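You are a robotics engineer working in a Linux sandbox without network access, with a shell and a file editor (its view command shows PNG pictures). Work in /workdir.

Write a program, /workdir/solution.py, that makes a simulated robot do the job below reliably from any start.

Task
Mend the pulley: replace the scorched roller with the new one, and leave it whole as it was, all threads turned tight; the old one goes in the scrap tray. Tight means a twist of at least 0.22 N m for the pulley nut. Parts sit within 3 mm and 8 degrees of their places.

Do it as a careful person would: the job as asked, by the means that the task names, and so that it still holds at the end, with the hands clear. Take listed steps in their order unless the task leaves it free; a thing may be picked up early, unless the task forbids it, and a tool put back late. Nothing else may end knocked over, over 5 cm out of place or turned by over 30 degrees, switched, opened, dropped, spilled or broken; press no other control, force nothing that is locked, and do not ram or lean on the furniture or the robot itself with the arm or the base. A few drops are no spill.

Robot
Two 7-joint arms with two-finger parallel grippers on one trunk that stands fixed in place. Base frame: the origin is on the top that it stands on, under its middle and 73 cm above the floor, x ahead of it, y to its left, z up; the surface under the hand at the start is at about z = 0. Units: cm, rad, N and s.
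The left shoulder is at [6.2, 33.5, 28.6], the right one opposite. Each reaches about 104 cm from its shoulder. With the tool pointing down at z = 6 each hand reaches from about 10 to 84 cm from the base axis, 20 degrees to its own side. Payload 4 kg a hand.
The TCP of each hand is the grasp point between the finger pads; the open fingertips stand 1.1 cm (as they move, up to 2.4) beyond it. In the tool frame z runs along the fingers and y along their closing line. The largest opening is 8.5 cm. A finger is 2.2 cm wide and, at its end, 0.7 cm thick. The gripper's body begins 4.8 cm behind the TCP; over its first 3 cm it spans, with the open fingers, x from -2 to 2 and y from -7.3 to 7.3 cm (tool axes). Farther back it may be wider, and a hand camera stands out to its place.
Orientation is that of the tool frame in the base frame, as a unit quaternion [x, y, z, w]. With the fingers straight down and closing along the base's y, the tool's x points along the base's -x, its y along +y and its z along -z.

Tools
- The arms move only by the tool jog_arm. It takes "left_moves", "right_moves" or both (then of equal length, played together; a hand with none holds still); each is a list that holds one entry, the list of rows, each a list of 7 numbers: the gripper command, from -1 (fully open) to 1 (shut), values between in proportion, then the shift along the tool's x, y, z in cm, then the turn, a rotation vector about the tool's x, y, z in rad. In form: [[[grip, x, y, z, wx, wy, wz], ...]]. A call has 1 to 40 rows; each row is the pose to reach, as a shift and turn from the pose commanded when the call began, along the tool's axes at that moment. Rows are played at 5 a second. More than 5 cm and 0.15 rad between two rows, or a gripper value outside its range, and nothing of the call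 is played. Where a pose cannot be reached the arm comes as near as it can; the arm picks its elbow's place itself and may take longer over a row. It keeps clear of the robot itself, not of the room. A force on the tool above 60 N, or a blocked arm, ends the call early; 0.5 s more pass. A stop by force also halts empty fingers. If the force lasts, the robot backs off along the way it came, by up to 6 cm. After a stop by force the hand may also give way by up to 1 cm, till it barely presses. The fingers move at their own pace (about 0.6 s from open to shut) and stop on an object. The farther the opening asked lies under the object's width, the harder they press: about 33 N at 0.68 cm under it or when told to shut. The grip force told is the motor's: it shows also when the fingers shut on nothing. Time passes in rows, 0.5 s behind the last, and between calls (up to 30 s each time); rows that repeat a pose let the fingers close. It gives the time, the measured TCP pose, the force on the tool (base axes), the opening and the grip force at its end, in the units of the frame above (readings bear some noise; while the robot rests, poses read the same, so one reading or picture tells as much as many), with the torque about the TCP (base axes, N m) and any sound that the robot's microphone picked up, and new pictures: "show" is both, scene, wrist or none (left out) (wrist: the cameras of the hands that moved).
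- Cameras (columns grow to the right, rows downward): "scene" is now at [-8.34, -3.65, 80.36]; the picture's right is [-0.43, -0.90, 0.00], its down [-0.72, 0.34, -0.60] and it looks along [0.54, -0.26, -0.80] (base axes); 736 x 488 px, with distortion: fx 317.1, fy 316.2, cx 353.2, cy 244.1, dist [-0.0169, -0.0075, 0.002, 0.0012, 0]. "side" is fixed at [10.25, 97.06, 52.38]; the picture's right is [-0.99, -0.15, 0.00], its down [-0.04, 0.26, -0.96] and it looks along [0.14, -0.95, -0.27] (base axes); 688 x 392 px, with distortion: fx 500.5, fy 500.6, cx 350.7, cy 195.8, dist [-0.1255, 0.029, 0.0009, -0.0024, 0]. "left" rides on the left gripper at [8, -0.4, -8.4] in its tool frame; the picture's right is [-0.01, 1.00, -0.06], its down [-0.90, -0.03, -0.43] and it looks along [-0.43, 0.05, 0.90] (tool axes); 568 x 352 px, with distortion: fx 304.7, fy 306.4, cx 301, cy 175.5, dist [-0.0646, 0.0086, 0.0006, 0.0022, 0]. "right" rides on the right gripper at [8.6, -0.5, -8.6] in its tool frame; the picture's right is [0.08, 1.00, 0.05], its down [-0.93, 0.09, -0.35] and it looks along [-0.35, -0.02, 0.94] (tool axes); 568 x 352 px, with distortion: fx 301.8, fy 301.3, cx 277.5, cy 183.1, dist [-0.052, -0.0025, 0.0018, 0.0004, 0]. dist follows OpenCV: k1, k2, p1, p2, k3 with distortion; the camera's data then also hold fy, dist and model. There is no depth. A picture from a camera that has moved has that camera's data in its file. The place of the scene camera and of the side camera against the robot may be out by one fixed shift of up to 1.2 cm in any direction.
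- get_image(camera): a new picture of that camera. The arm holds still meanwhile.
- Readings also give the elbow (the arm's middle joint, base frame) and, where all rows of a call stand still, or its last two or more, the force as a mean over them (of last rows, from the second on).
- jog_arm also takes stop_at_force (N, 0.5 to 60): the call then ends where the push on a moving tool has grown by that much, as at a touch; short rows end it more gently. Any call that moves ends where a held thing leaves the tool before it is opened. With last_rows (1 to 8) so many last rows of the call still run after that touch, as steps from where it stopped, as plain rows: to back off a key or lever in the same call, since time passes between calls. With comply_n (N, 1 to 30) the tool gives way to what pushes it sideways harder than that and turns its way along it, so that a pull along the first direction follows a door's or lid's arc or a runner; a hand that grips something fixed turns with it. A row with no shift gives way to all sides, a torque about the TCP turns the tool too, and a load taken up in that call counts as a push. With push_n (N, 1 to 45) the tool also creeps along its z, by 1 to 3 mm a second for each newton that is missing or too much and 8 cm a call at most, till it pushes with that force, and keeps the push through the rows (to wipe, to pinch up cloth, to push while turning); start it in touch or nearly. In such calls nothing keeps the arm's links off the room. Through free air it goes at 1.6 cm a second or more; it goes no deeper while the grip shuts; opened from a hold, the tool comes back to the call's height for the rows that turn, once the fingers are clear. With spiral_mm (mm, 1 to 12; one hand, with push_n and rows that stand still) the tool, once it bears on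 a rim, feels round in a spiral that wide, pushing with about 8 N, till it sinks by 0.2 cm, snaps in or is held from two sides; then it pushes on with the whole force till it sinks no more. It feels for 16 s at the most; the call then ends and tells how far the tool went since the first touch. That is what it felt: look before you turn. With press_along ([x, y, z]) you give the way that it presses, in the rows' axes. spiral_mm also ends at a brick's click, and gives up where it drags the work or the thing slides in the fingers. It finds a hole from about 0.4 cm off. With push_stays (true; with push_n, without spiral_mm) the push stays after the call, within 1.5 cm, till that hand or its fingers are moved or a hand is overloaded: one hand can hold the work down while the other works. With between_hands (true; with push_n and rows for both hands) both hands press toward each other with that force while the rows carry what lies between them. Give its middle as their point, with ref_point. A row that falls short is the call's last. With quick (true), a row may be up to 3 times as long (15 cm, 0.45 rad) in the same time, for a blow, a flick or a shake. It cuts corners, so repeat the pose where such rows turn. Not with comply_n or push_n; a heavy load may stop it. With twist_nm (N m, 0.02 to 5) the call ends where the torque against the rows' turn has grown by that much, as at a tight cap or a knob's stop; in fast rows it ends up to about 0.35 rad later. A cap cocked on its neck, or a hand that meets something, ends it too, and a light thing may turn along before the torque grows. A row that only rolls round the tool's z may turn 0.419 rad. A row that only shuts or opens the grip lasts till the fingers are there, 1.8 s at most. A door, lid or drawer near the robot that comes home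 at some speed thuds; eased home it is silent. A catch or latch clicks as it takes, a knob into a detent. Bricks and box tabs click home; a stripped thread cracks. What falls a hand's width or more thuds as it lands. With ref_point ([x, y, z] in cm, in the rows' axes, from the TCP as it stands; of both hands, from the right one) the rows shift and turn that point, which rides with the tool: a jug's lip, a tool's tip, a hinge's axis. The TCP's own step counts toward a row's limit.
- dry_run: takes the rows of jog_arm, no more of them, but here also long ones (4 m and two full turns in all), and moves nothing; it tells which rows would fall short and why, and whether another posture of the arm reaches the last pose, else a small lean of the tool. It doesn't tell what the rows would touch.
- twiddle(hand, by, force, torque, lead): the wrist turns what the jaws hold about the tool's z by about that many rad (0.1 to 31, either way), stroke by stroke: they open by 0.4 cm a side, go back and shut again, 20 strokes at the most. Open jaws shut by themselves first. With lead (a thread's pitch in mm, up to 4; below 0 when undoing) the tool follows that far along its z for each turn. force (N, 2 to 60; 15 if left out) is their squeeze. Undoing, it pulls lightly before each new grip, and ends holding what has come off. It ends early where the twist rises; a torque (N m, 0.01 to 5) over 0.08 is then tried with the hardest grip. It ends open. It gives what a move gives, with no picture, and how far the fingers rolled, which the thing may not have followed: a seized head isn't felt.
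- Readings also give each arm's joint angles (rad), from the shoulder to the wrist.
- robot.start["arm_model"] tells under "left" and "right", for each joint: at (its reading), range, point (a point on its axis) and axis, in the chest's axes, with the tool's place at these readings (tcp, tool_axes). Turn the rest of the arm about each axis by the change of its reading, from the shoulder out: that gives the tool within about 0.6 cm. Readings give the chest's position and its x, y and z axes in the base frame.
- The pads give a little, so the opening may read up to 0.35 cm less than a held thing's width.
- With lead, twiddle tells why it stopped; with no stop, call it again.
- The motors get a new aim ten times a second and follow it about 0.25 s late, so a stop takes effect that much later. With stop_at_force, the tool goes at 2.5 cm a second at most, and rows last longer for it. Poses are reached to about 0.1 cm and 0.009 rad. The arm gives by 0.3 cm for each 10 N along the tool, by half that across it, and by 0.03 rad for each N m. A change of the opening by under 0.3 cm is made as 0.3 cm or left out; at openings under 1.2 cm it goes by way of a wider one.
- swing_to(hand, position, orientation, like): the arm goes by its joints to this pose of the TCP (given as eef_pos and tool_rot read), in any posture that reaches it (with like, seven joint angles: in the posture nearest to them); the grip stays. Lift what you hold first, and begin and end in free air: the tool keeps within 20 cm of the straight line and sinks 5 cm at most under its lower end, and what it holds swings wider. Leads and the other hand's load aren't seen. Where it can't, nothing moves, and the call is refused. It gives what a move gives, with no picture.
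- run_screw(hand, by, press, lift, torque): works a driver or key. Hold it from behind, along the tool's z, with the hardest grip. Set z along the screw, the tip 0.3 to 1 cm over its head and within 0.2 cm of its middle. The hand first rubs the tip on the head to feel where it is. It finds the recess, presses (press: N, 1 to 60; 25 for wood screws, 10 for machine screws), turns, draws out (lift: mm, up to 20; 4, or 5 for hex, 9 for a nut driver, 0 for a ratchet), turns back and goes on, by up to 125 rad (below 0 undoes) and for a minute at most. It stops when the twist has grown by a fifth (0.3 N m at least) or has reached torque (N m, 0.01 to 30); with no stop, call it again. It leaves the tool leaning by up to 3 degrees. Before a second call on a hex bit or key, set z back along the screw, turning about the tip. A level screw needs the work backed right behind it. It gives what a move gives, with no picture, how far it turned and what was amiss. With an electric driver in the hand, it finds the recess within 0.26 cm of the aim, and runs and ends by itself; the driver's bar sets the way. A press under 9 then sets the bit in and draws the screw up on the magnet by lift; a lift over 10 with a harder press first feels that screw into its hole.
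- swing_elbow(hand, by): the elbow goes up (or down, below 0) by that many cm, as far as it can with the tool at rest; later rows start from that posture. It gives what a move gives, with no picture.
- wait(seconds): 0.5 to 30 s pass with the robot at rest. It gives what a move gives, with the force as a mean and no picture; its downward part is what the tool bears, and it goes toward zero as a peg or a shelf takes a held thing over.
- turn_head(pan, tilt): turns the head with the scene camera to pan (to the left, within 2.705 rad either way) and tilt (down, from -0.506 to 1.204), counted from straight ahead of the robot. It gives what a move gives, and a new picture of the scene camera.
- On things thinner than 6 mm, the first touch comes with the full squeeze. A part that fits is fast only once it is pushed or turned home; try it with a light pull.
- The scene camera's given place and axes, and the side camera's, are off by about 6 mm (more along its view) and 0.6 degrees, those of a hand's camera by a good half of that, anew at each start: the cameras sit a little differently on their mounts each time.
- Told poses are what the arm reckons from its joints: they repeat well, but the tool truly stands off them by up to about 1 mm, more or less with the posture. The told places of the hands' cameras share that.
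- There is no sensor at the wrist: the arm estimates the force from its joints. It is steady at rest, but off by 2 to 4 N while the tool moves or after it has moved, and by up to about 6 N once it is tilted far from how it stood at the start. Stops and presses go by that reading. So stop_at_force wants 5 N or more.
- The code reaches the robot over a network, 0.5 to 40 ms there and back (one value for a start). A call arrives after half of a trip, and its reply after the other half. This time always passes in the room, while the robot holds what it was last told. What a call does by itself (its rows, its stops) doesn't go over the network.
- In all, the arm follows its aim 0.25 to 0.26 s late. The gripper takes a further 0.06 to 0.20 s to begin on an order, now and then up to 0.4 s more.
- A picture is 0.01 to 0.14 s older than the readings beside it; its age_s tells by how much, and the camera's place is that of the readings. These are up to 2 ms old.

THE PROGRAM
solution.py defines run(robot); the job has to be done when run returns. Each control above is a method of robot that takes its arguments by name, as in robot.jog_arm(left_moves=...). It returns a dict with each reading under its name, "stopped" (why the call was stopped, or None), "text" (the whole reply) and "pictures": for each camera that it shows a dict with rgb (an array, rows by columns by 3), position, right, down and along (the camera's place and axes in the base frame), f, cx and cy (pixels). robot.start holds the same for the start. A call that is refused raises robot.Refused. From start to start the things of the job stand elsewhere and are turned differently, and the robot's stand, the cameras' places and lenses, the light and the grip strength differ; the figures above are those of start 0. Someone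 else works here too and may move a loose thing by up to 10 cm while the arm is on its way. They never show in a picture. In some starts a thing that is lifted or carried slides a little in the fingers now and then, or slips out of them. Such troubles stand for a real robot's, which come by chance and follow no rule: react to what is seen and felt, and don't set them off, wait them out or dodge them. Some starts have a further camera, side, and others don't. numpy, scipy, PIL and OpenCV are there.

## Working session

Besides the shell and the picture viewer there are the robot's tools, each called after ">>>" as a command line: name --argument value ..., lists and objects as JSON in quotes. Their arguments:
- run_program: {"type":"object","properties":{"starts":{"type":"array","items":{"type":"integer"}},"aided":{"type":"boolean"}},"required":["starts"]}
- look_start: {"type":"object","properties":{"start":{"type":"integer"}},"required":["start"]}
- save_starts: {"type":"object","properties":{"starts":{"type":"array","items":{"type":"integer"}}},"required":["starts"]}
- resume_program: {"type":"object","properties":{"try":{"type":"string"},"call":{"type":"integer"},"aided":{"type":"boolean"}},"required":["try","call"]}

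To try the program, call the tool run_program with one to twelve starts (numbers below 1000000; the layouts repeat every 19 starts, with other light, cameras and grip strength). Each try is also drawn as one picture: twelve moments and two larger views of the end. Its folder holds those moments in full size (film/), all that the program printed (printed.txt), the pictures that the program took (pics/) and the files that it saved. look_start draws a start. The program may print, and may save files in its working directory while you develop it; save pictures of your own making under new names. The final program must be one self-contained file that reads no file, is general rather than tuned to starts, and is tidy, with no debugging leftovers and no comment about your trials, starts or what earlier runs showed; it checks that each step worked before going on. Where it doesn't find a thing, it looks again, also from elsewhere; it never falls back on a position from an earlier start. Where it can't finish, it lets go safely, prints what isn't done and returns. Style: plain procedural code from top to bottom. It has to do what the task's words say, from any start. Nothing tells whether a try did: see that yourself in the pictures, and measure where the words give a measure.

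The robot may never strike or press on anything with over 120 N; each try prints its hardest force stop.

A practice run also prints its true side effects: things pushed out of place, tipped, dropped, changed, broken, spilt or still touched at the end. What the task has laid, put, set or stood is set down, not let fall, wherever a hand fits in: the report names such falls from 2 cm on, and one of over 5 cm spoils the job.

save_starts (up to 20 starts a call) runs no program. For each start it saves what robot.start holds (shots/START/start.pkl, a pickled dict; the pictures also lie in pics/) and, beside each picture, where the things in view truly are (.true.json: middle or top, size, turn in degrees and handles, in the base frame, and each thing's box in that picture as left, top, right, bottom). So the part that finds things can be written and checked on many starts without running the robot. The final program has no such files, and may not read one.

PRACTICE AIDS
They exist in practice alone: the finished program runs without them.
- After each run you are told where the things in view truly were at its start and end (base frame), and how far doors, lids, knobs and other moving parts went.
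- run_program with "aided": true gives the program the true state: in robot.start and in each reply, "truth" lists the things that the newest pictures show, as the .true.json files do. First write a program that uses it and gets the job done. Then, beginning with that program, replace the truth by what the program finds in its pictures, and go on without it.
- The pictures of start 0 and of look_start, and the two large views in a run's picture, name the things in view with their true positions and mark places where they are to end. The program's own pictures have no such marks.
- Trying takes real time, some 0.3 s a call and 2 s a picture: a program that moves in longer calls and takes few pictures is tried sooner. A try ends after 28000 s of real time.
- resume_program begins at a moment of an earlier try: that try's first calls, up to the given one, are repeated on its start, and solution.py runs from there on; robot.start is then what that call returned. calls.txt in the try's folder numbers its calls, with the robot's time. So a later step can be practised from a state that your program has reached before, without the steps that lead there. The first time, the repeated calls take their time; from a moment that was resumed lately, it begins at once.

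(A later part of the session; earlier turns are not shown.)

View /workdir/v/a.png

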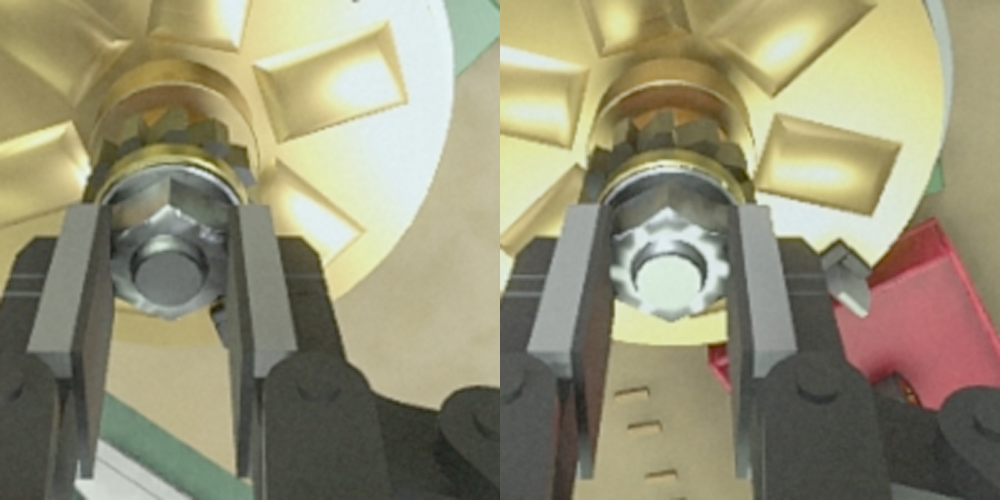

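```bash
cd /workdir && python - <<'E'
import glob,cv2,numpy as np
ims=[]
for n,box in (('029',(165,215,220,300)),('654',(165,215,220,300)),('414',(185,285,190,350)),('457',(185,285,190,350))):
    i=cv2.imread('runs/042_start144/pics/%s_left.png'%n)[box[0]:box[1],box[2]:box[3]]
    i=cv2.resize(i,(480,300),interpolation=cv2.INTER_CUBIC); ims.append(np.clip(255*(i/170)**0.7,0,255).astype(np.uint8))
cv2.imwrite('v/a.png',np.vstack([np.hstack(ims[:2]),np.hstack(ims[2:])]))
E
cmp solution.py runs/042_start144/solution.py && echo same
```

```text
same
```

View /workdir/v/a.png

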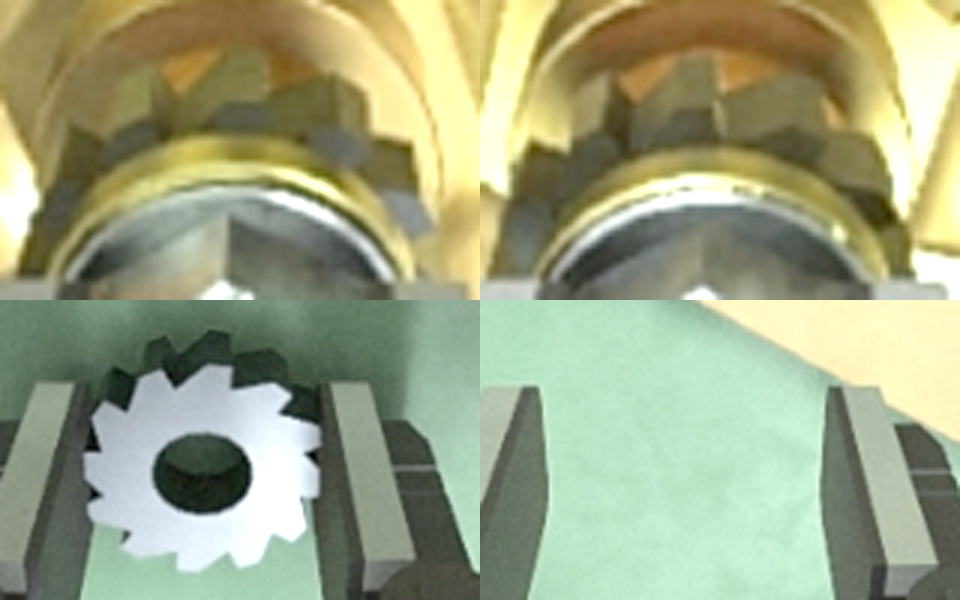

